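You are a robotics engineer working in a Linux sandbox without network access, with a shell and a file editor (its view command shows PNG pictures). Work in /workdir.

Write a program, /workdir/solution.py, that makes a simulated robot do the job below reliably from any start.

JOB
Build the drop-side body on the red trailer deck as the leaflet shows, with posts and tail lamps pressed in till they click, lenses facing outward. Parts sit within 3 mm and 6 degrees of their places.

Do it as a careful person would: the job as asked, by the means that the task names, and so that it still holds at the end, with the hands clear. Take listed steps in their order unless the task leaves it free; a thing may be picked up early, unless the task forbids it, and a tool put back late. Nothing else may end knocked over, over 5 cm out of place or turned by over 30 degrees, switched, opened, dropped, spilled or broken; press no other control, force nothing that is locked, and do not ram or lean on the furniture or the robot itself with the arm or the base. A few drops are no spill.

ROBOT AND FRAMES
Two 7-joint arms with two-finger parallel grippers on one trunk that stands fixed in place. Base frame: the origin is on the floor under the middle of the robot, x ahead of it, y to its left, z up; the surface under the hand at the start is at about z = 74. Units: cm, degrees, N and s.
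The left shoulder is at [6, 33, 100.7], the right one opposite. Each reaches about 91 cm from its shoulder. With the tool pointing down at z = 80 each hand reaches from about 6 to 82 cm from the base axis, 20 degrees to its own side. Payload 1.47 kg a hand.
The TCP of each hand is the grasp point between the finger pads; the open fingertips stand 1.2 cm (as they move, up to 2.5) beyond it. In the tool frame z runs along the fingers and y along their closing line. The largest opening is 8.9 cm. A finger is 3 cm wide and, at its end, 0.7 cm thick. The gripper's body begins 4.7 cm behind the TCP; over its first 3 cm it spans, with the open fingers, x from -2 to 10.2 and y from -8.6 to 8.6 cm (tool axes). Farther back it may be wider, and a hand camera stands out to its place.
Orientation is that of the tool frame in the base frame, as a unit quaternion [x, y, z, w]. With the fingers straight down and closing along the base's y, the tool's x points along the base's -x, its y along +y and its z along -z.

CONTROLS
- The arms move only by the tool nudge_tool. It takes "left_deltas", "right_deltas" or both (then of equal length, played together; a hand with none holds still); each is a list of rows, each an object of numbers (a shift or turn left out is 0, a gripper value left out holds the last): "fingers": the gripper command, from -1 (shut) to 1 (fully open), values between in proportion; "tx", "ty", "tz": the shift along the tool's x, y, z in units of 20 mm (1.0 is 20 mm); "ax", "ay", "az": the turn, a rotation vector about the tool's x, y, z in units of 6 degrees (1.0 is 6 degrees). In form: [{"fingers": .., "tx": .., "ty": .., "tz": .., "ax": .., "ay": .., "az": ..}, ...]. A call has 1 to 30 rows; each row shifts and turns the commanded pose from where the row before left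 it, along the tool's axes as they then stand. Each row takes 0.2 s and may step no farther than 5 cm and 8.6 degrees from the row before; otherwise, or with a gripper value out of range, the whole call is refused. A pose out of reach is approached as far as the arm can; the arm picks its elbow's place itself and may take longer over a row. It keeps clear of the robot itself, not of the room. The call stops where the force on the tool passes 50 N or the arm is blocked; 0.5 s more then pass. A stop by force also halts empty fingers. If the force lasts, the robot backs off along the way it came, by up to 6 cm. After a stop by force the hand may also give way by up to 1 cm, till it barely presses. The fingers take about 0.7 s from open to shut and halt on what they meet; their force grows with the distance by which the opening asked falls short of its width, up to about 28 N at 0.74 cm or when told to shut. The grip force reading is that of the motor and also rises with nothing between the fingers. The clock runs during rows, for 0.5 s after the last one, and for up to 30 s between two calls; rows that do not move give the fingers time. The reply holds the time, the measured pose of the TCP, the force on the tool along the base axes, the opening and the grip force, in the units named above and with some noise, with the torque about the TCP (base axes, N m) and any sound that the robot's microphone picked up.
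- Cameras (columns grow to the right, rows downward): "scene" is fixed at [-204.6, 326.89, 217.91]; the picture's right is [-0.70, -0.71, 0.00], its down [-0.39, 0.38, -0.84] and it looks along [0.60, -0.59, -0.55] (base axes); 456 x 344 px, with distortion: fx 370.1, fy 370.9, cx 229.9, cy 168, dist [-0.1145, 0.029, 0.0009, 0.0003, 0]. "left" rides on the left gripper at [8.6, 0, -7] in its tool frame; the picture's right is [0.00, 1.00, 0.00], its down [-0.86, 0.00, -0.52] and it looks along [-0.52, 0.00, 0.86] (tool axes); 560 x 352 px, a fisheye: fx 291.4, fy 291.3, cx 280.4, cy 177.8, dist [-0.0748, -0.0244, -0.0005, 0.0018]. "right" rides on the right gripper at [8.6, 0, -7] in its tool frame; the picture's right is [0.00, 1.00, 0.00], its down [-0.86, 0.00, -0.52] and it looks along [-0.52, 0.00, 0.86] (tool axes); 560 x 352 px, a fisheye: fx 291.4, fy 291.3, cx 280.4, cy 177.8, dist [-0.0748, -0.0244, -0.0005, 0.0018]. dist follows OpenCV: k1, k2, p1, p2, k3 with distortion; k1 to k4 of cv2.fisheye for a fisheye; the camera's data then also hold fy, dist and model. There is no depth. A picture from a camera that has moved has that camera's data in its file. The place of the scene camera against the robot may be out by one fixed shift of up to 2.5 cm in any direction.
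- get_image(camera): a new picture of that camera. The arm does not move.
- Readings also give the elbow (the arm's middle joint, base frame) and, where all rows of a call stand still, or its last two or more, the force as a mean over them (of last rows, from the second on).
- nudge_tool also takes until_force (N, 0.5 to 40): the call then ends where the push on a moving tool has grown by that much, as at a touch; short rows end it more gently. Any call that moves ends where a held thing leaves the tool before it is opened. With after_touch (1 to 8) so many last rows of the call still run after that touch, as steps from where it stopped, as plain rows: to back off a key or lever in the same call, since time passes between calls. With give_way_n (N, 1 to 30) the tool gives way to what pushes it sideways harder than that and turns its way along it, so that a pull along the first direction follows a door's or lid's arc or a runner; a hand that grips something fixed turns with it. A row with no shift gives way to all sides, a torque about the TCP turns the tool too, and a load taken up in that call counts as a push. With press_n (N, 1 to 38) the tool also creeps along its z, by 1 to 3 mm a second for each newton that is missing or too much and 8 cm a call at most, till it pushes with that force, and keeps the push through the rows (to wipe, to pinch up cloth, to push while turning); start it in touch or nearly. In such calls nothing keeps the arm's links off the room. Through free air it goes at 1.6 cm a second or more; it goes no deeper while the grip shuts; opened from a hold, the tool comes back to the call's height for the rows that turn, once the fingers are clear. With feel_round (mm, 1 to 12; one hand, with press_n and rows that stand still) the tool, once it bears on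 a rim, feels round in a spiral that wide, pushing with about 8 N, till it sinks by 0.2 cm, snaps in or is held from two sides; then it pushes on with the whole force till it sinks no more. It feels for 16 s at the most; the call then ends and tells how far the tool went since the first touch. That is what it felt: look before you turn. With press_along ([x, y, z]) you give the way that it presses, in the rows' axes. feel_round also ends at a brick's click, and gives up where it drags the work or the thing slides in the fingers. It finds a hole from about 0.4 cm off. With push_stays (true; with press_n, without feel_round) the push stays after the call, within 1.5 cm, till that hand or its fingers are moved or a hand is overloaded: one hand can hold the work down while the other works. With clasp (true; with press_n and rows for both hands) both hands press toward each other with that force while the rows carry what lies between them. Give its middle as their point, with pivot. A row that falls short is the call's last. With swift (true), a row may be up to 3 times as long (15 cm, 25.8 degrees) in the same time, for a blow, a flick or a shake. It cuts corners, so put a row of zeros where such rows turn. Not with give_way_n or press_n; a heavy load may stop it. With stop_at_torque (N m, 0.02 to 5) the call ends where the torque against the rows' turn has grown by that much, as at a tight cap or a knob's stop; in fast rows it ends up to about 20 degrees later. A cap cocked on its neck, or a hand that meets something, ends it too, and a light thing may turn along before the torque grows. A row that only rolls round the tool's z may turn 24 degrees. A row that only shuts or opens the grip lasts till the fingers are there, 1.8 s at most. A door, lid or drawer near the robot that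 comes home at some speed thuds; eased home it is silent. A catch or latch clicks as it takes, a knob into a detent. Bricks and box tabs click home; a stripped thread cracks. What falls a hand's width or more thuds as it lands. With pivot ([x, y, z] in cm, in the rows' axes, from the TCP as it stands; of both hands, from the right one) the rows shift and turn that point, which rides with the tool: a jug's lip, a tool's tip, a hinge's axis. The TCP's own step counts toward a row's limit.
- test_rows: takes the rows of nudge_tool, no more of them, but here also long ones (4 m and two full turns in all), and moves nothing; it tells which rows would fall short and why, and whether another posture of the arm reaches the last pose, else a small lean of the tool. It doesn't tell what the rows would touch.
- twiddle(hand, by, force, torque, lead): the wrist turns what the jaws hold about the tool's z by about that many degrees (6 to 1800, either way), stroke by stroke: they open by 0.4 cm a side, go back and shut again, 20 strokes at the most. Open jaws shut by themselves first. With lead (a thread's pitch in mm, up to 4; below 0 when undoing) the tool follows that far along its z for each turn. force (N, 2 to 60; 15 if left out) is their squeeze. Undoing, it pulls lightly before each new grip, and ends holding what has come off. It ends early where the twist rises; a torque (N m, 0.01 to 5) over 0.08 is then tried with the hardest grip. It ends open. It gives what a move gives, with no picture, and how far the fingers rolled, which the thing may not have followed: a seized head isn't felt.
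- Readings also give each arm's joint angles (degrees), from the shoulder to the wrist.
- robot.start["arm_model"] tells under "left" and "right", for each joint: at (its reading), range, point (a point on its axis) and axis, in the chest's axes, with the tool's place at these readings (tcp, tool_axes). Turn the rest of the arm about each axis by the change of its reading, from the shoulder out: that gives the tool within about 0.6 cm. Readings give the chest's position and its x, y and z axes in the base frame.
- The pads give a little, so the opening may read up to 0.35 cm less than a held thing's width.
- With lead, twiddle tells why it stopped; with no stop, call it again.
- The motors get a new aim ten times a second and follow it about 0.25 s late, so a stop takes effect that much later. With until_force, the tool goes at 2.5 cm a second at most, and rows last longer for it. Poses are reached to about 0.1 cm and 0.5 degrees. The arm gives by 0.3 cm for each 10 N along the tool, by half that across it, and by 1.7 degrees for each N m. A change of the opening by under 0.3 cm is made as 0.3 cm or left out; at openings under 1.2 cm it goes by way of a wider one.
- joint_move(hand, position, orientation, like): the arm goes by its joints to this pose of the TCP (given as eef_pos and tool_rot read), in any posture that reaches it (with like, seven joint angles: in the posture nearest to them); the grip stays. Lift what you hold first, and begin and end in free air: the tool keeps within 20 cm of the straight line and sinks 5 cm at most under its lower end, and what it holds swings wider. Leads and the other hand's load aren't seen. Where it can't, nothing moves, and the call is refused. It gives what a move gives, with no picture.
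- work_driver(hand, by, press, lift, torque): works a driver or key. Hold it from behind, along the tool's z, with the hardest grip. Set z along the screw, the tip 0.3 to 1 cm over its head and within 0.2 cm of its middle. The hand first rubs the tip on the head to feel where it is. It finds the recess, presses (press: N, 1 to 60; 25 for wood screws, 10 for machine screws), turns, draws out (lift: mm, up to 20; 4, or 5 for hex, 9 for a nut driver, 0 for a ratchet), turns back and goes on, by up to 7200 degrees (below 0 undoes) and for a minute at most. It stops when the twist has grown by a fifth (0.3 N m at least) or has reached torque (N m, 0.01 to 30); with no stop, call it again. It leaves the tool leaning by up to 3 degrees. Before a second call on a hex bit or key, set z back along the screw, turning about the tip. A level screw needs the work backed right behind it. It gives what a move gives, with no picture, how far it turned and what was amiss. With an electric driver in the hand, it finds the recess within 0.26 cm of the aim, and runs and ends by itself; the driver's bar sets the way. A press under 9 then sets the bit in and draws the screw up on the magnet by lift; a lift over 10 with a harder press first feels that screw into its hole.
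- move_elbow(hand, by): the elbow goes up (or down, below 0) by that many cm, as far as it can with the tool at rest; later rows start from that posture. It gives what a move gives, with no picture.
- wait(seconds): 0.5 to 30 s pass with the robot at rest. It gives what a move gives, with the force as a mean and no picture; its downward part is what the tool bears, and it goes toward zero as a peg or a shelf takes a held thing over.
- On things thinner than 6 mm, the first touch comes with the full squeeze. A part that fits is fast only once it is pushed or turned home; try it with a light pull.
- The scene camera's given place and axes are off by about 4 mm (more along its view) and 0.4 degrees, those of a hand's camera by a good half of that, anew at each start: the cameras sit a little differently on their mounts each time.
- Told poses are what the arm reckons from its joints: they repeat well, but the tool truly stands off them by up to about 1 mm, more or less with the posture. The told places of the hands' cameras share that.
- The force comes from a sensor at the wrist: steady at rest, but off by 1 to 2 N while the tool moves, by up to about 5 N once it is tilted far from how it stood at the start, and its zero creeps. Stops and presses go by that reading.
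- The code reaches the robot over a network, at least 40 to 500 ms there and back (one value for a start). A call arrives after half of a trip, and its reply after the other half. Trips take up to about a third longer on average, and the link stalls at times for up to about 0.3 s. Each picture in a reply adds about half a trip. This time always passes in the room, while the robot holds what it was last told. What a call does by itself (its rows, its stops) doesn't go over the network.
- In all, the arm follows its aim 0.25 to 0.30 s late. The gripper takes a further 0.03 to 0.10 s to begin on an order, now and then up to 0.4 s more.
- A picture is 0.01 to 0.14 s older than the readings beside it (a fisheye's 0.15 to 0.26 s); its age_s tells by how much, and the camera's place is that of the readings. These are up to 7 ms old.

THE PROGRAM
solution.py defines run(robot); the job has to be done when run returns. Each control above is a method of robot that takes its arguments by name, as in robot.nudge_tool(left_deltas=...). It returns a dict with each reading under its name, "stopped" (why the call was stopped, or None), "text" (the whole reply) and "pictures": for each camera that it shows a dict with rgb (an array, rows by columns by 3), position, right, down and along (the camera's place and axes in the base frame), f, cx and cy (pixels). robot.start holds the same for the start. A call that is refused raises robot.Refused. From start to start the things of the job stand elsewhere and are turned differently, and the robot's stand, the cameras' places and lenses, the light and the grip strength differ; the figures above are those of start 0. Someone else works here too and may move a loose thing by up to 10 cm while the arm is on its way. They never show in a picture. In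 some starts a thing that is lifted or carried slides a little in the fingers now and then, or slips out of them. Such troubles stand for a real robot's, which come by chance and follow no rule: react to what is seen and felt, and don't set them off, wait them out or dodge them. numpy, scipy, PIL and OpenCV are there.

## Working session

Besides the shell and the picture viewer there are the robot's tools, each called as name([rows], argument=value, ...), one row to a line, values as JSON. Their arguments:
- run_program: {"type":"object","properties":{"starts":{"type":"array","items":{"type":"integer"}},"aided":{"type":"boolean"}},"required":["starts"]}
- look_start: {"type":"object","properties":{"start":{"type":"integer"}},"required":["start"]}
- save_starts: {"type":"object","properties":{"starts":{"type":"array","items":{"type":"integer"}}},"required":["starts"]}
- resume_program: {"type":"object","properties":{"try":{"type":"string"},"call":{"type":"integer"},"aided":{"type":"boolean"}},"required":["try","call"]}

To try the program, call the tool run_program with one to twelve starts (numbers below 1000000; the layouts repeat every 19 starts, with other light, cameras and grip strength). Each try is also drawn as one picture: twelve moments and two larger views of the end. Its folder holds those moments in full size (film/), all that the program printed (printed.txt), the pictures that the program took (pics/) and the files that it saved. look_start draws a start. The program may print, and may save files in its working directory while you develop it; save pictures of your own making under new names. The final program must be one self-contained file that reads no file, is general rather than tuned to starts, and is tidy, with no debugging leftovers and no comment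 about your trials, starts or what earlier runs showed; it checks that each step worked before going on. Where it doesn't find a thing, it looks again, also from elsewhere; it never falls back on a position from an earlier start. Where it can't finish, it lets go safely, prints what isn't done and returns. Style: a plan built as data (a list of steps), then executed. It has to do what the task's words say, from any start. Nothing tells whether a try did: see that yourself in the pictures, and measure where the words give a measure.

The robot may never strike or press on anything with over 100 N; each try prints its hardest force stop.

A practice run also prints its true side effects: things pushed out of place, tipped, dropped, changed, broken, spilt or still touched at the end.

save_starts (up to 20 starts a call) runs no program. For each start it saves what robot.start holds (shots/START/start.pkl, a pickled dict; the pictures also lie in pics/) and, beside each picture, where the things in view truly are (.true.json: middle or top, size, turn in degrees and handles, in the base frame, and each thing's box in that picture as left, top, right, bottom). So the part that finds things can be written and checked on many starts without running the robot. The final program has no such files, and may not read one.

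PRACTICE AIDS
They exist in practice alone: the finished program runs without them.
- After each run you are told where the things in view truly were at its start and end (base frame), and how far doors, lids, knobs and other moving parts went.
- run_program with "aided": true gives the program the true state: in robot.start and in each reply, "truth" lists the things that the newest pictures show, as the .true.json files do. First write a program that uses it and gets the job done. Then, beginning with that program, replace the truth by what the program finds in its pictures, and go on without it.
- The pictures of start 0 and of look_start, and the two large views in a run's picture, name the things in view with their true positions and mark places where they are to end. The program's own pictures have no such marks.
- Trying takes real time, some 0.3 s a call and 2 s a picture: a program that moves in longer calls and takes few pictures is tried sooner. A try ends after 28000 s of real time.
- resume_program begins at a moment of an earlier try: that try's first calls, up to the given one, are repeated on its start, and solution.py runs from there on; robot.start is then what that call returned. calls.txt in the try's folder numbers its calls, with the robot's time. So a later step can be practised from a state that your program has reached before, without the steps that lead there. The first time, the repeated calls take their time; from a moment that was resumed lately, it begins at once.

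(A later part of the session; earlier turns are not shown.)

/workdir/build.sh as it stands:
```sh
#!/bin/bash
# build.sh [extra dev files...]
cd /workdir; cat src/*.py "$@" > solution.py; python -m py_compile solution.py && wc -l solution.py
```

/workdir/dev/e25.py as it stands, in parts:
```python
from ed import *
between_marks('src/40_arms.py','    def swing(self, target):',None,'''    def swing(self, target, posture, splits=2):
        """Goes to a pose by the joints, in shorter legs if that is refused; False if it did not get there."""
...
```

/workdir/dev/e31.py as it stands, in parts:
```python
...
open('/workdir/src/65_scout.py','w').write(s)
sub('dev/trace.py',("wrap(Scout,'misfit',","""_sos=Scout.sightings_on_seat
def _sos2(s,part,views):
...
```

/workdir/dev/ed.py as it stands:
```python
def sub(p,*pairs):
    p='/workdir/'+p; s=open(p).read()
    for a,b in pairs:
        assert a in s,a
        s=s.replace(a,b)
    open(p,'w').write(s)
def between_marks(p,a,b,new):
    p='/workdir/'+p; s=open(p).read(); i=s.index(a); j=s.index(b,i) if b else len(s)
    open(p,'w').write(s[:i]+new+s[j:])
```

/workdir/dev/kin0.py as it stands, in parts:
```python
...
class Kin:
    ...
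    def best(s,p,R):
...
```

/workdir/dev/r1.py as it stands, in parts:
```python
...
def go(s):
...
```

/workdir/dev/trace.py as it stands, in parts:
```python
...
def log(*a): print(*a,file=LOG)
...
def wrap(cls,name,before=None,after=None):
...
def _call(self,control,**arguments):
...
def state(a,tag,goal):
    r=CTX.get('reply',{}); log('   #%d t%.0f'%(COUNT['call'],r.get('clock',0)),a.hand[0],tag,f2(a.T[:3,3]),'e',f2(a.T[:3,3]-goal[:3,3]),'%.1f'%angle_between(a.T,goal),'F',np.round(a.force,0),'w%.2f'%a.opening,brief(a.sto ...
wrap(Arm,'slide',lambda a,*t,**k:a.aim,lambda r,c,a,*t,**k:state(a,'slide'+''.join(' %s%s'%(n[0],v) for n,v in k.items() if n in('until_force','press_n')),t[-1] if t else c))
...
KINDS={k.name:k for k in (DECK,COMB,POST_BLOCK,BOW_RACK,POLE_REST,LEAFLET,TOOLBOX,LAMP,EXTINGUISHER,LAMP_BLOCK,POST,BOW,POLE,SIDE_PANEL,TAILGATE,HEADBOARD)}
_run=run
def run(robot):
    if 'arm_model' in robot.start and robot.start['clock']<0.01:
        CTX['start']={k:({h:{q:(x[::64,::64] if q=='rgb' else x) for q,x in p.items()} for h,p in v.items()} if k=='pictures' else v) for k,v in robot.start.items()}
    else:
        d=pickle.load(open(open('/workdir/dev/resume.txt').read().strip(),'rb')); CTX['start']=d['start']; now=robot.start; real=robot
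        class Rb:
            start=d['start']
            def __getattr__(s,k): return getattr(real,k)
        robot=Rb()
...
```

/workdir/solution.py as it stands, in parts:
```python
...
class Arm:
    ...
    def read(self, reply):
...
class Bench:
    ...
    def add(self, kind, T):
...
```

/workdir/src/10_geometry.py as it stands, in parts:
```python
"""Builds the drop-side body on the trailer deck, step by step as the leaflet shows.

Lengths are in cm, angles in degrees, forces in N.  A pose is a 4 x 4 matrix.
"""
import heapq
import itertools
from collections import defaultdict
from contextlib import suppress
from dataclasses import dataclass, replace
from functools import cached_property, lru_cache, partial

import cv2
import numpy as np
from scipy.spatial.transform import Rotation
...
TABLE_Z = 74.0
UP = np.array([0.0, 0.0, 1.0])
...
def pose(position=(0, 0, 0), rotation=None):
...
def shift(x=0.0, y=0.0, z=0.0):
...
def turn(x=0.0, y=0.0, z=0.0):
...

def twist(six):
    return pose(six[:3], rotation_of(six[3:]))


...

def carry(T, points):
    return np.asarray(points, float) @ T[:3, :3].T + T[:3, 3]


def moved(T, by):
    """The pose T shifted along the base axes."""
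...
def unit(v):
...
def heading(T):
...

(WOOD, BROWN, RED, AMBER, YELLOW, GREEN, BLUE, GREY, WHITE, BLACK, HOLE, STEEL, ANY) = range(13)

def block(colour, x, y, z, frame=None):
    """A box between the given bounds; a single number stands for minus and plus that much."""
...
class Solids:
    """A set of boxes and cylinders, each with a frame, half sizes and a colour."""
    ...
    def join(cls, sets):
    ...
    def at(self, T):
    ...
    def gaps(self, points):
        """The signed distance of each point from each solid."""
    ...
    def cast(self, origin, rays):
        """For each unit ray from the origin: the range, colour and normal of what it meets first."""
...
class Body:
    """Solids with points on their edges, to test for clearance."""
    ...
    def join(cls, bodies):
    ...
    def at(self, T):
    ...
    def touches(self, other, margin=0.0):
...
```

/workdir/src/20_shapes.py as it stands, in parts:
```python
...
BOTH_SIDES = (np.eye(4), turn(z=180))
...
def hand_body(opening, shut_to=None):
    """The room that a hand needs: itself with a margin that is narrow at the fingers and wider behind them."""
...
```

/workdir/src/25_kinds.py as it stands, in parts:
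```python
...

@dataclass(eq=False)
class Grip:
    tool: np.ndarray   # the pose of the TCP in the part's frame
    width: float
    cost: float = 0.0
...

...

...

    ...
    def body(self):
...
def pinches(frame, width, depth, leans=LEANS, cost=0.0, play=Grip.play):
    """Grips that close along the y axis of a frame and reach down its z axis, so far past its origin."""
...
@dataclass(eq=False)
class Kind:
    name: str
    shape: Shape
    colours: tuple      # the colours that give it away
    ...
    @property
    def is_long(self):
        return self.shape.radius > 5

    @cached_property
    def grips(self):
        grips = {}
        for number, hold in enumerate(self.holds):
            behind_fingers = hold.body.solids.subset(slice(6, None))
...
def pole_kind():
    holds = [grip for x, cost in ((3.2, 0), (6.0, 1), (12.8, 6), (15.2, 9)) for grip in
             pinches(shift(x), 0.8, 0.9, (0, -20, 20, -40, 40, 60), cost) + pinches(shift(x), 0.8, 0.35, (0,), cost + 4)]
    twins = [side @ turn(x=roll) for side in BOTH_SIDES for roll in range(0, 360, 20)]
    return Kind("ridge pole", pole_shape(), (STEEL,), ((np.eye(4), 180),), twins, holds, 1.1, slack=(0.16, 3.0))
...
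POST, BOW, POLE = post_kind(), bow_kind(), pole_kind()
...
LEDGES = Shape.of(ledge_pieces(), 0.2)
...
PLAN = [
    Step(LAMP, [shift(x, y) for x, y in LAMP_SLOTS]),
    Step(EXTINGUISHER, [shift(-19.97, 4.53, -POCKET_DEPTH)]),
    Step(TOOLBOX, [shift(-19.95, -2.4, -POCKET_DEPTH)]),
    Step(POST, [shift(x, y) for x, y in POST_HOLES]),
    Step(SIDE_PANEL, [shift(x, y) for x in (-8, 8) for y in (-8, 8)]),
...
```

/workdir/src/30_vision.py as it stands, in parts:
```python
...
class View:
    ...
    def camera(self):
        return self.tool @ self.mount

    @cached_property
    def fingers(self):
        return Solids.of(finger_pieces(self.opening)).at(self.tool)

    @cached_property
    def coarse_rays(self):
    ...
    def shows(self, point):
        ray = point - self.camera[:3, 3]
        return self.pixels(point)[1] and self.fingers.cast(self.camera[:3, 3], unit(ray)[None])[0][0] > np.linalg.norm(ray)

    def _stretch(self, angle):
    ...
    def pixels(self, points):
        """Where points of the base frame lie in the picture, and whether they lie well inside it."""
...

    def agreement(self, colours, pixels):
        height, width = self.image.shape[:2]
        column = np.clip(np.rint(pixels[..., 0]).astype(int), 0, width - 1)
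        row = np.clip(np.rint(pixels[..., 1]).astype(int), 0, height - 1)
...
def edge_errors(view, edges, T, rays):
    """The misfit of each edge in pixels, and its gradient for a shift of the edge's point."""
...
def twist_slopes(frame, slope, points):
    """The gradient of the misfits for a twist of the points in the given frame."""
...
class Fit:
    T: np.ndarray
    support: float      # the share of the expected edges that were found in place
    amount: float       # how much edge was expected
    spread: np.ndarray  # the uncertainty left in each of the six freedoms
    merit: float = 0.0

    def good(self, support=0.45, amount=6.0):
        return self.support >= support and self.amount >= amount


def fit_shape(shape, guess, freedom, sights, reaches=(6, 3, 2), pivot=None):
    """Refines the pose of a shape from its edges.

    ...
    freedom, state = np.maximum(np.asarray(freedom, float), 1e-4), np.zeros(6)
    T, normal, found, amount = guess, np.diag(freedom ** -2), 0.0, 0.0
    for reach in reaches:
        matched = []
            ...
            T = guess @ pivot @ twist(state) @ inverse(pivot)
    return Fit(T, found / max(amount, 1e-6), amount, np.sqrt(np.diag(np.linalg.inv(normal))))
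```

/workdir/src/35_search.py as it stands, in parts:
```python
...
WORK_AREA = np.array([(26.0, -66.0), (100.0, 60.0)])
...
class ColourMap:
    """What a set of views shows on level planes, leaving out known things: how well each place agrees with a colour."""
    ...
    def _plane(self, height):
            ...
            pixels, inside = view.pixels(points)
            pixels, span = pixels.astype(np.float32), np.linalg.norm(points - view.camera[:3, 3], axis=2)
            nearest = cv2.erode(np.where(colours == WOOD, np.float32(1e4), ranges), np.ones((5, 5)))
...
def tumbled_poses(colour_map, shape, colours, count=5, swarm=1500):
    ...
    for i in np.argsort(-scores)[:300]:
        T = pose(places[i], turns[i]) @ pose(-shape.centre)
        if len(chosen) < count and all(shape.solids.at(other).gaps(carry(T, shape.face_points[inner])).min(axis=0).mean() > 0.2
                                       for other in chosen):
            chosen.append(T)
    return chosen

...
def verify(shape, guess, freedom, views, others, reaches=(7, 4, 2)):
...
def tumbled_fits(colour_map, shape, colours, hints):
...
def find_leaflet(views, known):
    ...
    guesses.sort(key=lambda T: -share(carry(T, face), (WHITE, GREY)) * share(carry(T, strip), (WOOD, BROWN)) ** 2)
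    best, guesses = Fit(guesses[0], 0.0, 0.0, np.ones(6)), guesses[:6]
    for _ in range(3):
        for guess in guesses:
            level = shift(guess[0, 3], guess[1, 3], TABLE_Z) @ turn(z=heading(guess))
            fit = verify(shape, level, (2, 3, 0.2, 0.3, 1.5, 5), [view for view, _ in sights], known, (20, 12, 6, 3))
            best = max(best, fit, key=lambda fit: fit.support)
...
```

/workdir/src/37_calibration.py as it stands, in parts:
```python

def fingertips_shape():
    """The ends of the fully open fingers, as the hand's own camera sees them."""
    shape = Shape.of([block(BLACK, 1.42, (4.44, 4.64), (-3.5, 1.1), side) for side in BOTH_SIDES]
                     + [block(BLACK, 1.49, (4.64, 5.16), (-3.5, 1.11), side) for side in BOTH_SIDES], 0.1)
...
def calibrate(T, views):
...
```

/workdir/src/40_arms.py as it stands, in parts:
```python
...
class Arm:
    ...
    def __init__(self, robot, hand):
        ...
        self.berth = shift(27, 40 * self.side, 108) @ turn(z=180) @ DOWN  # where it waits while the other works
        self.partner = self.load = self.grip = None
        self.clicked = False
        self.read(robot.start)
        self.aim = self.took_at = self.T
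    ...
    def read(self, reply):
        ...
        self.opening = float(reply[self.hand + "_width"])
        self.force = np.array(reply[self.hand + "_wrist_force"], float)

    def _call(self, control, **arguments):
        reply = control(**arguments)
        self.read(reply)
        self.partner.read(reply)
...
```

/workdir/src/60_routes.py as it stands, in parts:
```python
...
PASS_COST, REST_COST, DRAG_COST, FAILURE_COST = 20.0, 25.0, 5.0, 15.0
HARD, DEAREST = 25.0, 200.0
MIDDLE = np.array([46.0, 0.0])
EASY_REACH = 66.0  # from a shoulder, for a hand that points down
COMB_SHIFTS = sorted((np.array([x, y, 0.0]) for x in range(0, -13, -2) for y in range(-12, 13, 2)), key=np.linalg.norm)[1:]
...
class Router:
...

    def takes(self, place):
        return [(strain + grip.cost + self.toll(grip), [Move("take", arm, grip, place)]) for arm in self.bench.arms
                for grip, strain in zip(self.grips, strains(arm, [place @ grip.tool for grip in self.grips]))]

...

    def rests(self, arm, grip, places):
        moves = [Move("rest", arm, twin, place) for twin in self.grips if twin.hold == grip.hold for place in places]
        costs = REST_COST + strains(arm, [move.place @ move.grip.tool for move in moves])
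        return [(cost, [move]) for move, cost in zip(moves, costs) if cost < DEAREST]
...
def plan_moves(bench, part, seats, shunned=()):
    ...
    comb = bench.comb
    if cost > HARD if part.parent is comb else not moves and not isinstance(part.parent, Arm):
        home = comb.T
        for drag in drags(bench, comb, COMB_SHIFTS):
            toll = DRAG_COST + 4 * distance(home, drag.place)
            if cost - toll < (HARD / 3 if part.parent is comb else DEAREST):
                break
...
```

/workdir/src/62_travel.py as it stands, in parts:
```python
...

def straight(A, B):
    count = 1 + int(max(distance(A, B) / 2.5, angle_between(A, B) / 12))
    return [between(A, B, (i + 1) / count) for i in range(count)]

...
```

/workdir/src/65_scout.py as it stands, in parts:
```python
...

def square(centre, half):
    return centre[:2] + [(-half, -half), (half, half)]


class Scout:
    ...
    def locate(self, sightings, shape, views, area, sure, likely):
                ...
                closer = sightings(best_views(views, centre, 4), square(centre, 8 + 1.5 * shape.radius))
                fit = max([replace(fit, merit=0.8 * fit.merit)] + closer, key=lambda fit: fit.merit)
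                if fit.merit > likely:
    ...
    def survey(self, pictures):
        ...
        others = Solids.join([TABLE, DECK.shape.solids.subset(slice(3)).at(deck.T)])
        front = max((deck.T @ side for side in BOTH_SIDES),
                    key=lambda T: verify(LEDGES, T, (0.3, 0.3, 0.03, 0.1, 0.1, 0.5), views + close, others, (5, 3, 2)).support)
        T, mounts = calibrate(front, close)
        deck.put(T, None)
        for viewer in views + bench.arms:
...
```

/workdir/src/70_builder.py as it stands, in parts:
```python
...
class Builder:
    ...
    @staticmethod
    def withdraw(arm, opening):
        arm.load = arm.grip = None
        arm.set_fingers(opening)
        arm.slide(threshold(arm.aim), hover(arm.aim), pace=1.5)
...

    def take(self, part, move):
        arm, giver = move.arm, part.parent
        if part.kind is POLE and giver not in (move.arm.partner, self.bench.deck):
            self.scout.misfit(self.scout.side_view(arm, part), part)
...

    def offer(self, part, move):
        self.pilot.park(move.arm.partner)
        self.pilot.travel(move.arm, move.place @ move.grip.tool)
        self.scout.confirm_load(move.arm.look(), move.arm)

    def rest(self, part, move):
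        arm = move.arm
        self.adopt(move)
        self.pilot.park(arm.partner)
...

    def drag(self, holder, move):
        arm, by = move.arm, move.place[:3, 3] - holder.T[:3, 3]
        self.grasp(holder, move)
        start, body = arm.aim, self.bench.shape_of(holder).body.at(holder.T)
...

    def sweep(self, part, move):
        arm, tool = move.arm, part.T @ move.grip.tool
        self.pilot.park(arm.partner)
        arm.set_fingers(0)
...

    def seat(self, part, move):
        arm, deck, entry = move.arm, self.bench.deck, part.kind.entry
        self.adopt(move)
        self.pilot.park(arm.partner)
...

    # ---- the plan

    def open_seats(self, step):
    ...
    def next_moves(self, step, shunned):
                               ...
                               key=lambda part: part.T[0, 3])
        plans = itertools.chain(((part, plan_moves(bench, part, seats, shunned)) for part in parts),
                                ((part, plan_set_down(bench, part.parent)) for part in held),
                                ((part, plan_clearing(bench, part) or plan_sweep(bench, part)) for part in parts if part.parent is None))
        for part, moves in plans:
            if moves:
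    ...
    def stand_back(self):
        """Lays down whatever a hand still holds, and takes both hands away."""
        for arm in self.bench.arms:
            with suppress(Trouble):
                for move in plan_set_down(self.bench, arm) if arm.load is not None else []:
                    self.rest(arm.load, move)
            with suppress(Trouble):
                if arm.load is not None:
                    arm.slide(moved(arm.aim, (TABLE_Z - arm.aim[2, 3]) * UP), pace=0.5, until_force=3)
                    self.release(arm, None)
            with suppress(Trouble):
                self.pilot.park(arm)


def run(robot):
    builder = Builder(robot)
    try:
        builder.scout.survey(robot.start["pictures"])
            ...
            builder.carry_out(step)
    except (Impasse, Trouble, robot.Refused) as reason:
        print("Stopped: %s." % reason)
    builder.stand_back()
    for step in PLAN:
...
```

View /workdir/v/a.png

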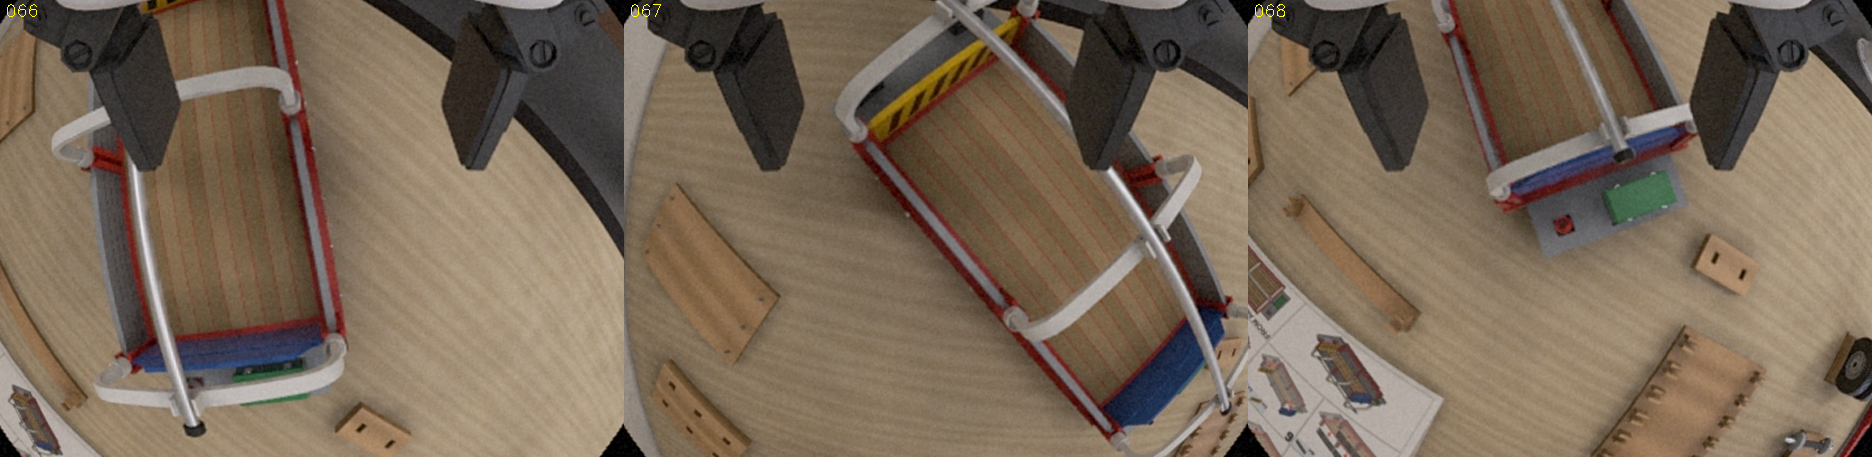

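```bash
cd /workdir && ./build.sh && python -m pyflakes solution.py 2>&1 | head; awk 'length>120{print FILENAME":"FNR": "length}' src/*.py | wc -l; awk 'length>120{print FILENAME":"FNR": "$0}' src/*.py; python - <<'EOF'
import ast,re,collections
s=open('/workdir/solution.py').read(); t=ast.parse(s)
names=set()
for n in ast.walk(t):
    if isinstance(n,(ast.FunctionDef,ast.ClassDef)): names.add(n.name)
    if isinstance(n,ast.Name) and isinstance(n.ctx,ast.Store): names.add(n.id)
    if isinstance(n,ast.Attribute) and isinstance(n.ctx,ast.Store): names.add(n.attr)
    if isinstance(n,ast.arg): names.add(n.arg)
    if isinstance(n,ast.alias): names.add((n.asname or n.name).split('.')[0])
print([n for n in names if len(re.findall(r'\b'+n+r'\b',s))<2])
loads=collections.Counter(n.attr for n in ast.walk(t) if isinstance(n,ast.Attribute) and isinstance(n.ctx,ast.Load))
print('attrs never read',{n.attr for n in ast.walk(t) if isinstance(n,ast.Attribute) and isinstance(n.ctx,ast.Store)}-set(loads))
print('fields',[f.target.id for c in ast.walk(t) if isinstance(c,ast.ClassDef) for f in c.body if isinstance(f,ast.AnnAssign) and f.target.id not in loads])
for f in ast.walk(t):
    if isinstance(f,ast.FunctionDef):
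        st={n.id for n in ast.walk(f) if isinstance(n,ast.Name) and isinstance(n.ctx,ast.Store)}|{a.arg for a in f.args.args}
        ld={n.id for n in ast.walk(f) if isinstance(n,ast.Name) and isinstance(n.ctx,ast.Load)}
        u=st-ld-{'_','self'}
        if u: print(f.name,u)
EOF
```

```text
2525 solution.py
python3.13: No module named pyflakes
32
src/10_geometry.py:257:         self.edge_points, self.edge_ways, (self.edge_radii, self.edge_steps) = edges[:, :3], edges[:, 3:6], edges[:, 6:].T
src/20_shapes.py:44:         pieces += [block(colour, (-0.7, 0), 0.23, 1.3, side @ shift(6.2, 0, 5.7) @ turn(y=-34.3)) for side in BOTH_SIDES]
src/25_kinds.py:153:              pinches(shift(x), 0.8, 0.9, (0, -20, 20, -40, 40, 60), cost) + pinches(shift(x), 0.8, 0.35, (0,), cost + 4)]
src/25_kinds.py:177: BOW_RACK = holder_kind("bow rack", board_shape(9.15, 5.4, 1.0), (STEEL,), 180, [(BOW, shift(0, y, 1.0)) for y in (-4, 0, 4)])
src/30_vision.py:67:         ranges, colours, _ = Solids.join([solids, self.fingers]).cast(self.camera[:3, 3], self.coarse_rays.reshape(-1, 3))
src/30_vision.py:73:         return self.pixels(point)[1] and self.fingers.cast(self.camera[:3, 3], unit(ray)[None])[0][0] > np.linalg.norm(ray)
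src/35_search.py:128:         if len(chosen) < count and all(shape.solids.at(other).gaps(carry(T, shape.face_points[inner])).min(axis=0).mean() > 0.2
src/35_search.py:154:     lines = np.array([(x, 0.3, z + aside) for x in np.linspace(-6, 6, 61) for z in kind.marks for aside in (-0.3, 0, 0.3)])
src/35_search.py:246:         fits = [fit if lies_level(shape, fit.T, colour_map.known) else replace(fit, merit=0.8 * fit.merit) for fit in fits]
src/35_search.py:275:         guesses = [best.T @ shift(x, y) @ turn(z=yaw) for y in (-4, 4, 0, -8, 8) for x, yaw in ((0, 0), (-3, 0), (2, -10), (2, 10))]
src/37_calibration.py:34:                 error, slope, points = edge_errors(view, edges, T if of_deck else view.tool, rays @ view.camera[:3, :3].T)
src/37_calibration.py:38:                     slopes[:, 0], slopes[:, tool] = twist_slopes(T, slope, points), -twist_slopes(view.tool, slope, points)
src/50_bench.py:84:         return [TABLE_Z] + [board.frames[0, 2, 3] + board.halves[0, 2] for board in boards if board.frames[0, 2, 2] > 0.99
src/60_routes.py:9: COMB_SHIFTS = sorted((np.array([x, y, 0.0]) for x in range(0, -13, -2) for y in range(-12, 13, 2)), key=np.linalg.norm)[1:]
src/60_routes.py:88:                 extend(route + moves, cost, self.onward(last.arm, last.grip) if last.act == "take" else self.takes(last.place))
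src/60_routes.py:125:         options += [(PASS_COST + doubt + cost + other.cost, [Move("offer", arm, grip, None), Move("take", arm.partner, other, None), move])
src/60_routes.py:139:         left, right = (carry(move.grip.tool, (0, 0, -WRIST)) for move in sorted((offer, take), key=lambda move: move.arm.hand))
src/60_routes.py:145:         costs = sum(strains(move.arm, places @ move.grip.tool) for move in (offer, take)) / 2 + 0.2 * (places[:, 2, 3] - 86)
src/60_routes.py:172:     return not any(body.touches(other.body) for body in (grip.body, hand.at(threshold(grip.tool)), hand.at(grip.tool @ shift(z=-7))))
src/60_routes.py:224:             stretch = max(0.0, min(np.linalg.norm((centre - arm.kinematics.shoulder)[:2]) for arm in bench.arms) - EASY_REACH)
src/60_routes.py:234:     tops = tops[np.unique(np.rint((tops - part.centre)[:, :2] / (0.3 + shape.radius / 5)), axis=0, return_index=True)[1]]
src/60_routes.py:271:     hanging = [pose(spot) @ turn(z=yaw) @ pose(-foot) @ part.T for spot in router.free_spots for yaw in range(0, 360, 30)]
src/62_travel.py:20:         return Body.join([self.bench.room(without=[arm.load]), hand_body(round(arm.partner.opening, 1)).at(arm.partner.T)])
src/65_scout.py:57:             tools = [gaze(arm, point + pull * unit(inward) + (0, aside, 0), span + back, bearing, lean) for pull, aside, back in
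src/65_scout.py:79:         tools = [gaze(arm, part.centre, 25 + back, heading(part.T) + side + askew, lean) for back, askew, lean, side in options]
src/65_scout.py:135:                     key=lambda T: verify(LEDGES, T, (0.3, 0.3, 0.03, 0.1, 0.1, 0.5), views + close, others, (5, 3, 2)).support)
src/65_scout.py:170:         for area, span, likely in ((square(centre, 16 + shape.radius), 44, SURE), (WORK_AREA, 36, SURE), (WORK_AREA, None, LIKELY)):
src/65_scout.py:226:             rivals = search(ColourMap([view], known, square(point, 5)), thing.kind.shape, [(rest, 360)], thing.kind.colours, 4)
src/65_scout.py:227:             fit = max([fit] + [rival for rival in rivals if rival.support > fit.support + 0.03 and rival.good()], key=lambda fit: fit.support)
src/65_scout.py:315:         """Fits of a fitted part in each view that shows it: first in the given ones, then in new ones, which join them."""
src/65_scout.py:327:         """Looks the trailer over.  A part that is not clicked in, and that no view shows on its seat, counts as lost."""
src/70_builder.py:214:                                 ((part, plan_clearing(bench, part) or plan_sweep(bench, part)) for part in parts if part.parent is None))
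[]
attrs never read {'force'}
fields ['spread']
offer {'part'}
```

```bash
cd /workdir && cp -r src /workdir/dev/src_e31 && cd dev && cat > e32.py <<'EOF'
from ed import *
sub('src/10_geometry.py',
('''"""Builds the drop-side body on the trailer deck, step by step as the leaflet shows.

Lengths are in cm, angles in degrees, forces in N.  A pose is a 4 x 4 matrix.
"""''','''"""Builds the drop-side body on the trailer deck, step by step as the leaflet shows.

PLAN lists the steps: which kind of part goes to which seats of the deck.  Every thing has a model made
of boxes and rods, which serves both to find it in the hand cameras' pictures and to keep clear of it.

  Bench    what is known to be where
  Scout    finds the things, and confirms or corrects their poses before and after every move
  Router   works out the moves that bring a part to its seat
  Pilot    takes a hand from place to place
  Builder  carries out the plan, checks each move and plans anew after a trouble

Lengths are in cm, angles in degrees, forces in N.  A pose is a 4 x 4 matrix.
"""'''),
("""        self.edge_points, self.edge_ways, (self.edge_radii, self.edge_steps) = edges[:, :3], edges[:, 3:6], edges[:, 6:].T
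""","""        self.edge_points, self.edge_ways = edges[:, :3], edges[:, 3:6]
        self.edge_radii, self.edge_steps = edges[:, 6], edges[:, 7]
"""),
("""def twist(six):
""","""def twist(six):
    \"\"\"The pose for three shifts and a rotation vector.\"\"\"
"""),
("""def carry(T, points):
""","""def carry(T, points):
    \"\"\"Points of the frame T, in the frame in which T is given.\"\"\"
"""),
("(WOOD, BROWN, RED, AMBER, YELLOW, GREEN, BLUE, GREY, WHITE, BLACK, HOLE, STEEL, ANY) = range(13)","WOOD, BROWN, RED, AMBER, YELLOW, GREEN, BLUE, GREY, WHITE, BLACK, HOLE, STEEL, ANY = range(13)"))
sub('src/20_shapes.py',
("""        pieces += [block(colour, (-0.7, 0), 0.23, 1.3, side @ shift(6.2, 0, 5.7) @ turn(y=-34.3)) for side in BOTH_SIDES]
""","""        slope = shift(6.2, 0, 5.7) @ turn(y=-34.3)
        pieces += [block(colour, (-0.7, 0), 0.23, 1.3, side @ slope) for side in BOTH_SIDES]
"""))
sub('src/25_kinds.py',
("""    holds = [grip for x, cost in ((3.2, 0), (6.0, 1), (12.8, 6), (15.2, 9)) for grip in
             pinches(shift(x), 0.8, 0.9, (0, -20, 20, -40, 40, 60), cost) + pinches(shift(x), 0.8, 0.35, (0,), cost + 4)]
""","""    holds = []
    for x, cost in ((3.2, 0), (6.0, 1), (12.8, 6), (15.2, 9)):
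        holds += pinches(shift(x), 0.8, 0.9, (0, -20, 20, -40, 40, 60), cost)
        holds += pinches(shift(x), 0.8, 0.35, (0,), cost + 4)
"""),
("""(STEEL,), 180, [(BOW, shift(0, y, 1.0))""","""(STEEL,), 180,
                       [(BOW, shift(0, y, 1.0))"""),
("""class Grip:
""","""class Grip:
    \"\"\"One way to hold a part.\"\"\"
"""),
("""class Kind:
""","""class Kind:
    \"\"\"What things of one kind look like and how they are handled.\"\"\"
"""),
("""    def is_long(self):
""","""    def is_long(self):
        \"\"\"Whether the hand that holds it sees it only edge on.\"\"\"
"""),
("""    def grips(self):
""","""    def grips(self):
        \"\"\"All its holds and their twins, apart from those in which the palm would meet it.\"\"\"
"""),
("""

@dataclass(eq=False)
class Step:""","""

# ---------------------------------------------------------------- the plan, in the leaflet's order

@dataclass(eq=False)
class Step:"""))
sub('src/30_vision.py',
("""        ranges, colours, _ = Solids.join([solids, self.fingers]).cast(self.camera[:3, 3], self.coarse_rays.reshape(-1, 3))
""","""        ranges, colours, _ = Solids.join([solids, self.fingers]).cast(self.eye, self.coarse_rays.reshape(-1, 3))
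"""),
("""        ray = point - self.camera[:3, 3]
        return self.pixels(point)[1] and self.fingers.cast(self.camera[:3, 3], unit(ray)[None])[0][0] > np.linalg.norm(ray)
""","""        ray = point - self.eye
        return self.pixels(point)[1] and self.fingers.cast(self.eye, unit(ray)[None])[0][0] > np.linalg.norm(ray)
"""),
("""        return self.tool @ self.mount

""","""        return self.tool @ self.mount

    @property
    def eye(self):
        return self.camera[:3, 3]

"""),
("view.camera[:3, 3]","view.eye"),
("""    T: np.ndarray
    support: float      # the share of the expected edges that were found in place
    amount: float       # how much edge was expected
    spread: np.ndarray  # the uncertainty left in each of the six freedoms
    merit: float = 0.0
""","""    \"\"\"A pose of a shape, and how well the pictures bear it out.\"\"\"
    T: np.ndarray
    support: float = 0.0  # the share of the expected edges that were found in place
    amount: float = 0.0   # how much edge was expected
    merit: float = 0.0    # how well edges and colours agree together
"""),
("    T, normal, found, amount = guess, np.diag(freedom ** -2), 0.0, 0.0\n","    T, found, amount = guess, 0.0, 0.0\n"),
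("amount, np.sqrt(np.diag(np.linalg.inv(normal))))","amount)"),
("""    def agreement(self, colours, pixels):
""","""    def agreement(self, colours, pixels):
        \"\"\"How well these pixels agree with these colours, from 0 to 1.\"\"\"
"""))
sub('src/35_search.py',
("view.camera[:3, 3]","view.eye"),
("""        T = pose(places[i], turns[i]) @ pose(-shape.centre)
        if len(chosen) < count and all(shape.solids.at(other).gaps(carry(T, shape.face_points[inner])).min(axis=0).mean() > 0.2
                                       for other in chosen):
            chosen.append(T)
""","""        T = pose(places[i], turns[i]) @ pose(-shape.centre)
        apart = (shape.solids.at(other).gaps(carry(T, shape.face_points[inner])).min(axis=0).mean() for other in chosen)
        if len(chosen) < count and all(gap > 0.2 for gap in apart):
            chosen.append(T)
"""),
("""    lines = np.array([(x, 0.3, z + aside) for x in np.linspace(-6, 6, 61) for z in kind.marks for aside in (-0.3, 0, 0.3)])
""","""    lines = np.array([(x, 0.3, z + aside)
                      for x in np.linspace(-6, 6, 61) for z in kind.marks for aside in (-0.3, 0, 0.3)])
"""),
("""        fits = [fit if lies_level(shape, fit.T, colour_map.known) else replace(fit, merit=0.8 * fit.merit) for fit in fits]
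        fits += [replace(fit, merit=0.85 * fit.merit) for fit in tumbled_fits(colour_map, shape, colours, hints)]
""","""        fits = [fit if lies_level(shape, fit.T, colour_map.known) else fit.doubted(0.8) for fit in fits]
        fits += [fit.doubted(0.85) for fit in tumbled_fits(colour_map, shape, colours, hints)]
"""),
("""        guesses = [best.T @ shift(x, y) @ turn(z=yaw) for y in (-4, 4, 0, -8, 8) for x, yaw in ((0, 0), (-3, 0), (2, -10), (2, 10))]
""","""        guesses = [best.T @ shift(x, y) @ turn(z=yaw)
                   for y in (-4, 4, 0, -8, 8) for x, yaw in ((0, 0), (-3, 0), (2, -10), (2, 10))]
"""),
("Fit(guesses[0], 0.0, 0.0, np.ones(6))","Fit(guesses[0])"),
("""            level = shift(guess[0, 3], guess[1, 3], TABLE_Z) @ turn(z=heading(guess))
            fit = verify(shape, level, (2, 3,""","""            start = shift(guess[0, 3], guess[1, 3], TABLE_Z) @ turn(z=heading(guess))
            fit = verify(shape, start, (2, 3,"""))
sub('src/30_vision.py',
("""        return self.support >= support and self.amount >= amount
""","""        return self.support >= support and self.amount >= amount

    def doubted(self, factor):
        return replace(self, merit=factor * self.merit)
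"""))
sub('src/37_calibration.py',
("""                error, slope, points = edge_errors(view, edges, T if of_deck else view.tool, rays @ view.camera[:3, :3].T)
""","""                place = T if of_deck else view.tool
                error, slope, points = edge_errors(view, edges, place, rays @ view.camera[:3, :3].T)
"""),
("""                    slopes[:, 0], slopes[:, tool] = twist_slopes(T, slope, points), -twist_slopes(view.tool, slope, points)
""","""                    slopes[:, 0] = twist_slopes(T, slope, points)
                    slopes[:, tool] = -twist_slopes(view.tool, slope, points)
"""),
("\n\ndef fingertips_shape():","\n\n# ---------------------------------------------------------------- calibrating the cameras\n\ndef fingertips_shape():"))
sub('src/40_arms.py',
("""        self.force = np.array(reply[self.hand + "_wrist_force"], float)
""",""),
("""        self.partner = self.load = self.grip = None
        self.clicked = False
""","""        self.partner = self.load = self.grip = self.stopped = None
        self.clicked = False
"""),
("""    def _call(self, control, **arguments):
""","""    def _call(self, control, **arguments):
        \"\"\"Runs a control, notes its readings and any click, and checks that both hands still have their loads.\"\"\"
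"""))
sub('src/50_bench.py',
("""        return [TABLE_Z] + [board.frames[0, 2, 3] + board.halves[0, 2] for board in boards if board.frames[0, 2, 2] > 0.99
                            and board.gaps(np.array([[point[0], point[1], TABLE_Z]]))[0, 0] < 12]
""","""        foot = np.array([[point[0], point[1], TABLE_Z]])
        return [TABLE_Z] + [board.frames[0, 2, 3] + board.halves[0, 2] for board in boards
                            if board.frames[0, 2, 2] > 0.99 and board.gaps(foot)[0, 0] < 12]
"""))
sub('src/60_routes.py',
("""COMB_SHIFTS = sorted((np.array([x, y, 0.0]) for x in range(0, -13, -2) for y in range(-12, 13, 2)), key=np.linalg.norm)[1:]
""","""COMB_SHIFTS = sorted((np.array([x, y, 0.0]) for x in range(0, -13, -2) for y in range(-12, 13, 2) if x or y),
                     key=np.linalg.norm)
"""),
("HARD, DEAREST = 25.0, 200.0\nMIDDLE = np.array([46.0, 0.0])\n","HARD, DEAREST = 25.0, 200.0  # the costs of a hard route and of one that is not tried\nMIDDLE = np.array([46.0, 0.0])  # of the area that both hands reach well\n"),
("""                extend(route + moves, cost, self.onward(last.arm, last.grip) if last.act == "take" else self.takes(last.place))
""","""                options = self.onward(last.arm, last.grip) if last.act == "take" else self.takes(last.place)
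                extend(route + moves, cost, options)
"""),
("""        options += [(PASS_COST + doubt + cost + other.cost, [Move("offer", arm, grip, None), Move("take", arm.partner, other, None), move])
                    for other in self.grips if np.linalg.norm((grip.tool - other.tool)[:3] @ (0, 0, -WRIST, 1)) > 22
                    for cost, move in self.best_seating(arm.partner, other)]
""","""        for other in self.grips:
            if np.linalg.norm(carry(grip.tool - other.tool, (0, 0, -WRIST))) > 22:  # the wrists keep apart
                passing = [Move("offer", arm, grip, None), Move("take", arm.partner, other, None)]
                options += [(PASS_COST + doubt + cost + other.cost, passing + [move])
                            for cost, move in self.best_seating(arm.partner, other)]
"""),
("""        left, right = (carry(move.grip.tool, (0, 0, -WRIST)) for move in sorted((offer, take), key=lambda move: move.arm.hand))
""","""        wrists = {move.arm.hand: carry(move.grip.tool, (0, 0, -WRIST)) for move in (offer, take)}
        left, right = wrists["left"], wrists["right"]
"""),
("""        costs = sum(strains(move.arm, places @ move.grip.tool) for move in (offer, take)) / 2 + 0.2 * (places[:, 2, 3] - 86)
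""","""        costs = sum(strains(move.arm, places @ move.grip.tool) for move in (offer, take)) / 2
        costs += 0.2 * (places[:, 2, 3] - 86)
"""),
("""    return not any(body.touches(other.body) for body in (grip.body, hand.at(threshold(grip.tool)), hand.at(grip.tool @ shift(z=-7))))
""","""    stages = (grip.body, hand.at(threshold(grip.tool)), hand.at(grip.tool @ shift(z=-7)))
    return not any(body.touches(other.body) for body in stages)
"""),
("""            stretch = max(0.0, min(np.linalg.norm((centre - arm.kinematics.shoulder)[:2]) for arm in bench.arms) - EASY_REACH)
""","""            reach = min(np.linalg.norm((centre - arm.kinematics.shoulder)[:2]) for arm in bench.arms)
            stretch = max(0.0, reach - EASY_REACH)
"""),
("""    tops = tops[np.unique(np.rint((tops - part.centre)[:, :2] / (0.3 + shape.radius / 5)), axis=0, return_index=True)[1]]
""","""    cells = np.rint((tops - part.centre)[:, :2] / (0.3 + shape.radius / 5))
    tops = tops[np.unique(cells, axis=0, return_index=True)[1]]
"""),
("""    hanging = [pose(spot) @ turn(z=yaw) @ pose(-foot) @ part.T for spot in router.free_spots for yaw in range(0, 360, 30)]
""","""    hanging = [pose(spot) @ turn(z=yaw) @ pose(-foot) @ part.T
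               for spot in router.free_spots for yaw in range(0, 360, 30)]
"""),
("""    if cost > HARD if part.parent is comb else not moves and not isinstance(part.parent, Arm):
""","""    hard_in_comb = part.parent is comb and cost > HARD
    if hard_in_comb or not (moves or isinstance(part.parent, Arm)):
"""),
("(HARD / 3 if part.parent is comb else DEAREST)","(HARD / 3 if hard_in_comb else DEAREST)"),
("""    def takes(self, place):
""","""    def takes(self, place):
        \"\"\"The ways to take the part from this place, with their costs.\"\"\"
"""),
("""    def rests(self, arm, grip, places):
""","""    def rests(self, arm, grip, places):
        \"\"\"The ways to lay the part down at these places, with their costs.\"\"\"
"""))
sub('src/62_travel.py',
("""        return Body.join([self.bench.room(without=[arm.load]), hand_body(round(arm.partner.opening, 1)).at(arm.partner.T)])
""","""        other_hand = hand_body(round(arm.partner.opening, 1)).at(arm.partner.T)
        return Body.join([self.bench.room(without=[arm.load]), other_hand])
"""),
("def straight(A, B):\n","def straight(A, B):\n    \"\"\"Poses along the straight way from A to B.\"\"\"\n"))
sub('src/65_scout.py',
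("""            tools = [gaze(arm, point + pull * unit(inward) + (0, aside, 0), span + back, bearing, lean) for pull, aside, back in
                     sorted(itertools.product(range(0, 31, 3), (0, 6, 12), (0, 5, 10, 16)), key=sum)]
""","""            retreats = sorted(itertools.product(range(0, 31, 3), (0, 6, 12), (0, 5, 10, 16)), key=sum)
            tools = [gaze(arm, point + pull * unit(inward) + (0, aside, 0), span + back, bearing, lean)
                     for pull, aside, back in retreats]
"""),
("""        tools = [gaze(arm, part.centre, 25 + back, heading(part.T) + side + askew, lean) for back, askew, lean, side in options]
""","""        tools = [gaze(arm, part.centre, 25 + back, heading(part.T) + side + askew, lean)
                 for back, askew, lean, side in options]
"""),
("""        front = max((deck.T @ side for side in BOTH_SIDES),
                    key=lambda T: verify(LEDGES, T, (0.3, 0.3, 0.03, 0.1, 0.1, 0.5), views + close, others, (5, 3, 2)).support)
        T, mounts = calibrate(front, close)
""","""        freedom = (0.3, 0.3, 0.03, 0.1, 0.1, 0.5)
        right_way_round = max((deck.T @ side for side in BOTH_SIDES),
                              key=lambda T: verify(LEDGES, T, freedom, views + close, others, (5, 3, 2)).support)
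        T, mounts = calibrate(right_way_round, close)
"""),
("""        for area, span, likely in ((square(centre, 16 + shape.radius), 44, SURE), (WORK_AREA, 36, SURE), (WORK_AREA, None, LIKELY)):
""","""        nearby = square(centre, 16 + shape.radius)
        for area, span, likely in ((nearby, 44, SURE), (WORK_AREA, 36, SURE), (WORK_AREA, None, LIKELY)):
"""),
("""            rivals = search(ColourMap([view], known, square(point, 5)), thing.kind.shape, [(rest, 360)], thing.kind.colours, 4)
            fit = max([fit] + [rival for rival in rivals if rival.support > fit.support + 0.03 and rival.good()], key=lambda fit: fit.support)
""","""            colour_map = ColourMap([view], known, square(point, 5))
            rivals = search(colour_map, thing.kind.shape, [(rest, 360)], thing.kind.colours, 4)
            rivals = [rival for rival in rivals if rival.support > fit.support + 0.03 and rival.good()]
            fit = max([fit] + rivals, key=lambda fit: fit.support)
"""),
("[replace(fit, merit=0.8 * fit.merit)]","[fit.doubted(0.8)]"),
('"""Fits of a fitted part in each view that shows it: first in the given ones, then in new ones, which join them."""','"""Fits of a part on its seat, view by view: first in the given views, then in new ones, which join them."""'),
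('"""Looks the trailer over.  A part that is not clicked in, and that no view shows on its seat, counts as lost."""','"""Looks the trailer over.  A part that is not clicked in counts as lost if no view shows it on its seat."""'),
("""def square(centre, half):
""","""def square(centre, half):
    \"\"\"An area of the table around a point.\"\"\"
"""))
sub('src/70_builder.py',
("""        plans = itertools.chain(((part, plan_moves(bench, part, seats, shunned)) for part in parts),
                                ((part, plan_set_down(bench, part.parent)) for part in held),
                                ((part, plan_clearing(bench, part) or plan_sweep(bench, part)) for part in parts if part.parent is None))
""","""        loose = [part for part in parts if part.parent is None]
        plans = itertools.chain(((part, plan_moves(bench, part, seats, shunned)) for part in parts),
                                ((part, plan_set_down(bench, part.parent)) for part in held),
                                ((part, plan_clearing(bench, part) or plan_sweep(bench, part)) for part in loose))
"""),
("""    def withdraw(arm, opening):
""","""    def withdraw(arm, opening):
        \"\"\"Opens the fingers so far and backs the hand away.\"\"\"
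"""),
("""    def take(self, part, move):
""","""    def take(self, part, move):
        \"\"\"Takes the part from where it lies or from the other hand.\"\"\"
"""),
("""    def offer(self, part, move):
        self.pilot.park(move.arm.partner)
        self.pilot.travel(move.arm, move.place @ move.grip.tool)
        self.scout.confirm_load(move.arm.look(), move.arm)
""","""    def offer(self, part, move):
        \"\"\"Holds the part out to the other hand.\"\"\"
        arm = part.parent
        self.pilot.park(arm.partner)
        self.pilot.travel(arm, move.place @ move.grip.tool)
        self.scout.confirm_load(arm.look(), arm)
"""),
("""    def rest(self, part, move):
""","""    def rest(self, part, move):
        \"\"\"Lays the part down gently.\"\"\"
"""),
("""    def drag(self, holder, move):
""","""    def drag(self, holder, move):
        \"\"\"Slides a holder over the table.\"\"\"
"""),
("""    def sweep(self, part, move):
""","""    def sweep(self, part, move):
        \"\"\"Pulls the part along with the shut fingers pressed on it; it then has to be looked for.\"\"\"
"""),
("""    def seat(self, part, move):
""","""    def seat(self, part, move):
        \"\"\"Lines the part up with its seat by the camera, lowers it in, presses it home if it clicks, and lets go.\"\"\"
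"""),
("    # ---- the plan\n","    # ---- working through the plan\n"),
("""    except (Impasse, Trouble, robot.Refused) as reason:
        print("Stopped: %s." % reason)
""","""    except Exception as reason:  # whatever ends the work, the hands still let go safely
        print("Stopped: %s." % reason)
"""))
sub('dev/trace.py',
("np.round(a.force,0)","np.round(np.array(r.get(a.hand+'_wrist_force',[0,0,0])),0)"),
("_run=run\n","""_run=run
def _loud(f):
    def g(*a,**k):
        try: return f(*a,**k)
        except (Trouble,Impasse): raise
        except Exception: log(traceback.format_exc()); print(traceback.format_exc()[-600:]); raise
    return g
Builder.carry_out=_loud(Builder.carry_out)
"""))
EOF
python e32.py && cd .. && ./build.sh && awk 'length>120{print FILENAME":"FNR": "$0}' src/*.py; grep -n "camera\[:3, 3\]" src/*.py; cat dev/rr.sh; cat dev/y59.py
```

```text
2593 solution.py
src/30_vision.py:58:        return self.camera[:3, 3]
src/65_scout.py:18:    return moved(tool, np.asarray(point) - span * camera[:3, 2] - camera[:3, 3])
export OMP_NUM_THREADS=1; (timeout 550 python r1.py 0 1 2 3 4 5 6 7 8 9 > /tmp/a.txt 2>&1 &  timeout 550 python r1.py 10 11 12 13 14 15 16 17 18 > /tmp/b.txt 2>&1; wait); cat /tmp/a.txt /tmp/b.txt | sed -E 's/t([LR])([0-9]+)-s\1\2\b/\1\2/g; s/([LR])0\b/\1/g; s/-oL4.-tR4.-/~/g; s/-oR4.-tL4.-/~/g; s/\| (post|roof)( R[0-9]*)+ \|/|/g; s/\| (post|roof|fire|tool|side)( [LR][0-9]*)+ \|/|/g;s/\| (post|roof|fire|tool|side)( [LR][0-9]*)+ \|/|/g'
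from y53 import *
cs=list(cases())
for n in map(int,sys.argv[1:]):
    c=cs[n]; b,part,cm,rests=setup(c); shape=part.kind.shape
    t=time.time(); fits=search(cm,shape,rests,part.kind.colours,tumbled=True); f=fits[0]
    T=f.T; flat=level(T,rests); leans=shape.offset(flat,T)>.3; part.put(T if leans else flat,None)
    step=[s for s in PLAN if s.kind is part.kind][0]; t1=time.time()-t
    seats=[s for s in step.seats if not any(x.seat is s for x in b.things)]
    print(n,c['kind'],c['line'][8:].replace('NoneType ','').replace('truth None',''),'\n    %.2f'%f.merit,carry(f.T,shape.centre),f.T[2,:3],'leans' if leans else 'flat','%.0fs'%t1,desc(plan_moves(b,part,seats) or plan_clearing(b,part) or plan_sweep(b,part)))
```

```bash
cd /workdir/dev && cat > e33.py <<'EOF'
from ed import *
between_marks('src/70_builder.py',"        for arm in self.bench.arms:\n            with suppress(Trouble):\n                for move in plan_set_down","\n\ndef run(robot)",
'''        for arm in self.bench.arms:
            if_possible = suppress(Trouble, arm.robot.Refused)
            with if_possible:
                for move in plan_set_down(self.bench, arm) if arm.load is not None else []:
                    self.rest(arm.load, move)
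            with if_possible:
                if arm.load is not None:
                    arm.slide(moved(arm.aim, (TABLE_Z - arm.aim[2, 3]) * UP), pace=0.5, until_force=3)
                    self.release(arm, None)
            with if_possible:
                self.pilot.park(arm)
''')
s=open('trace.py').read()
s+='''
if os.path.exists('/workdir/dev/knock.txt'):
    import random
    KNOCK=eval(open('/workdir/dev/knock.txt').read())
    def _knock(r,c,s,step,sh):
        for after,name in list(KNOCK):
            if step.kind.name==after:
                KNOCK.remove((after,name)); b=s.bench; part=[t for t in b.things if t.kind.name==name and t.seat is not None][0]; seat=part.seat
                log('KNOCK',name); part.seat=None; ms=plan_moves(b,part,[seat])
                if not ms: part.seat=seat; log('  cannot'); continue
                arm=ms[0].arm; s.take(part,ms[0]); spot=Router(b,part,[]).free_spots; spot=[p for p in spot if p[2]<75] or spot; rnd=random.Random()
                goal=moved(arm.aim,spot[0]+(rnd.uniform(-2,2),rnd.uniform(-2,2),part.kind.shape.radius*.5+5)-part.centre)
                with suppress(Trouble): s.pilot.travel(arm,goal)
                arm.load=arm.grip=None; arm.set_fingers(arm.opening+1.5); arm.slide(moved(arm.aim,8*UP))
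                part.put(b.deck.T@seat,b.deck); part.local=part.seat=seat; part.socket=(b.deck,seat); s.mishap=True
    wrap(Builder,'fit_part',None,_knock)
'''
open('trace.py','w').write(s)
EOF
python e33.py; echo "[('post','toolbox'),('roof bow','fire extinguisher'),('tailgate','side panel')]" > knock.txt; cd .. && ./build.sh dev/trace.py
```

```text
2756 solution.py
```

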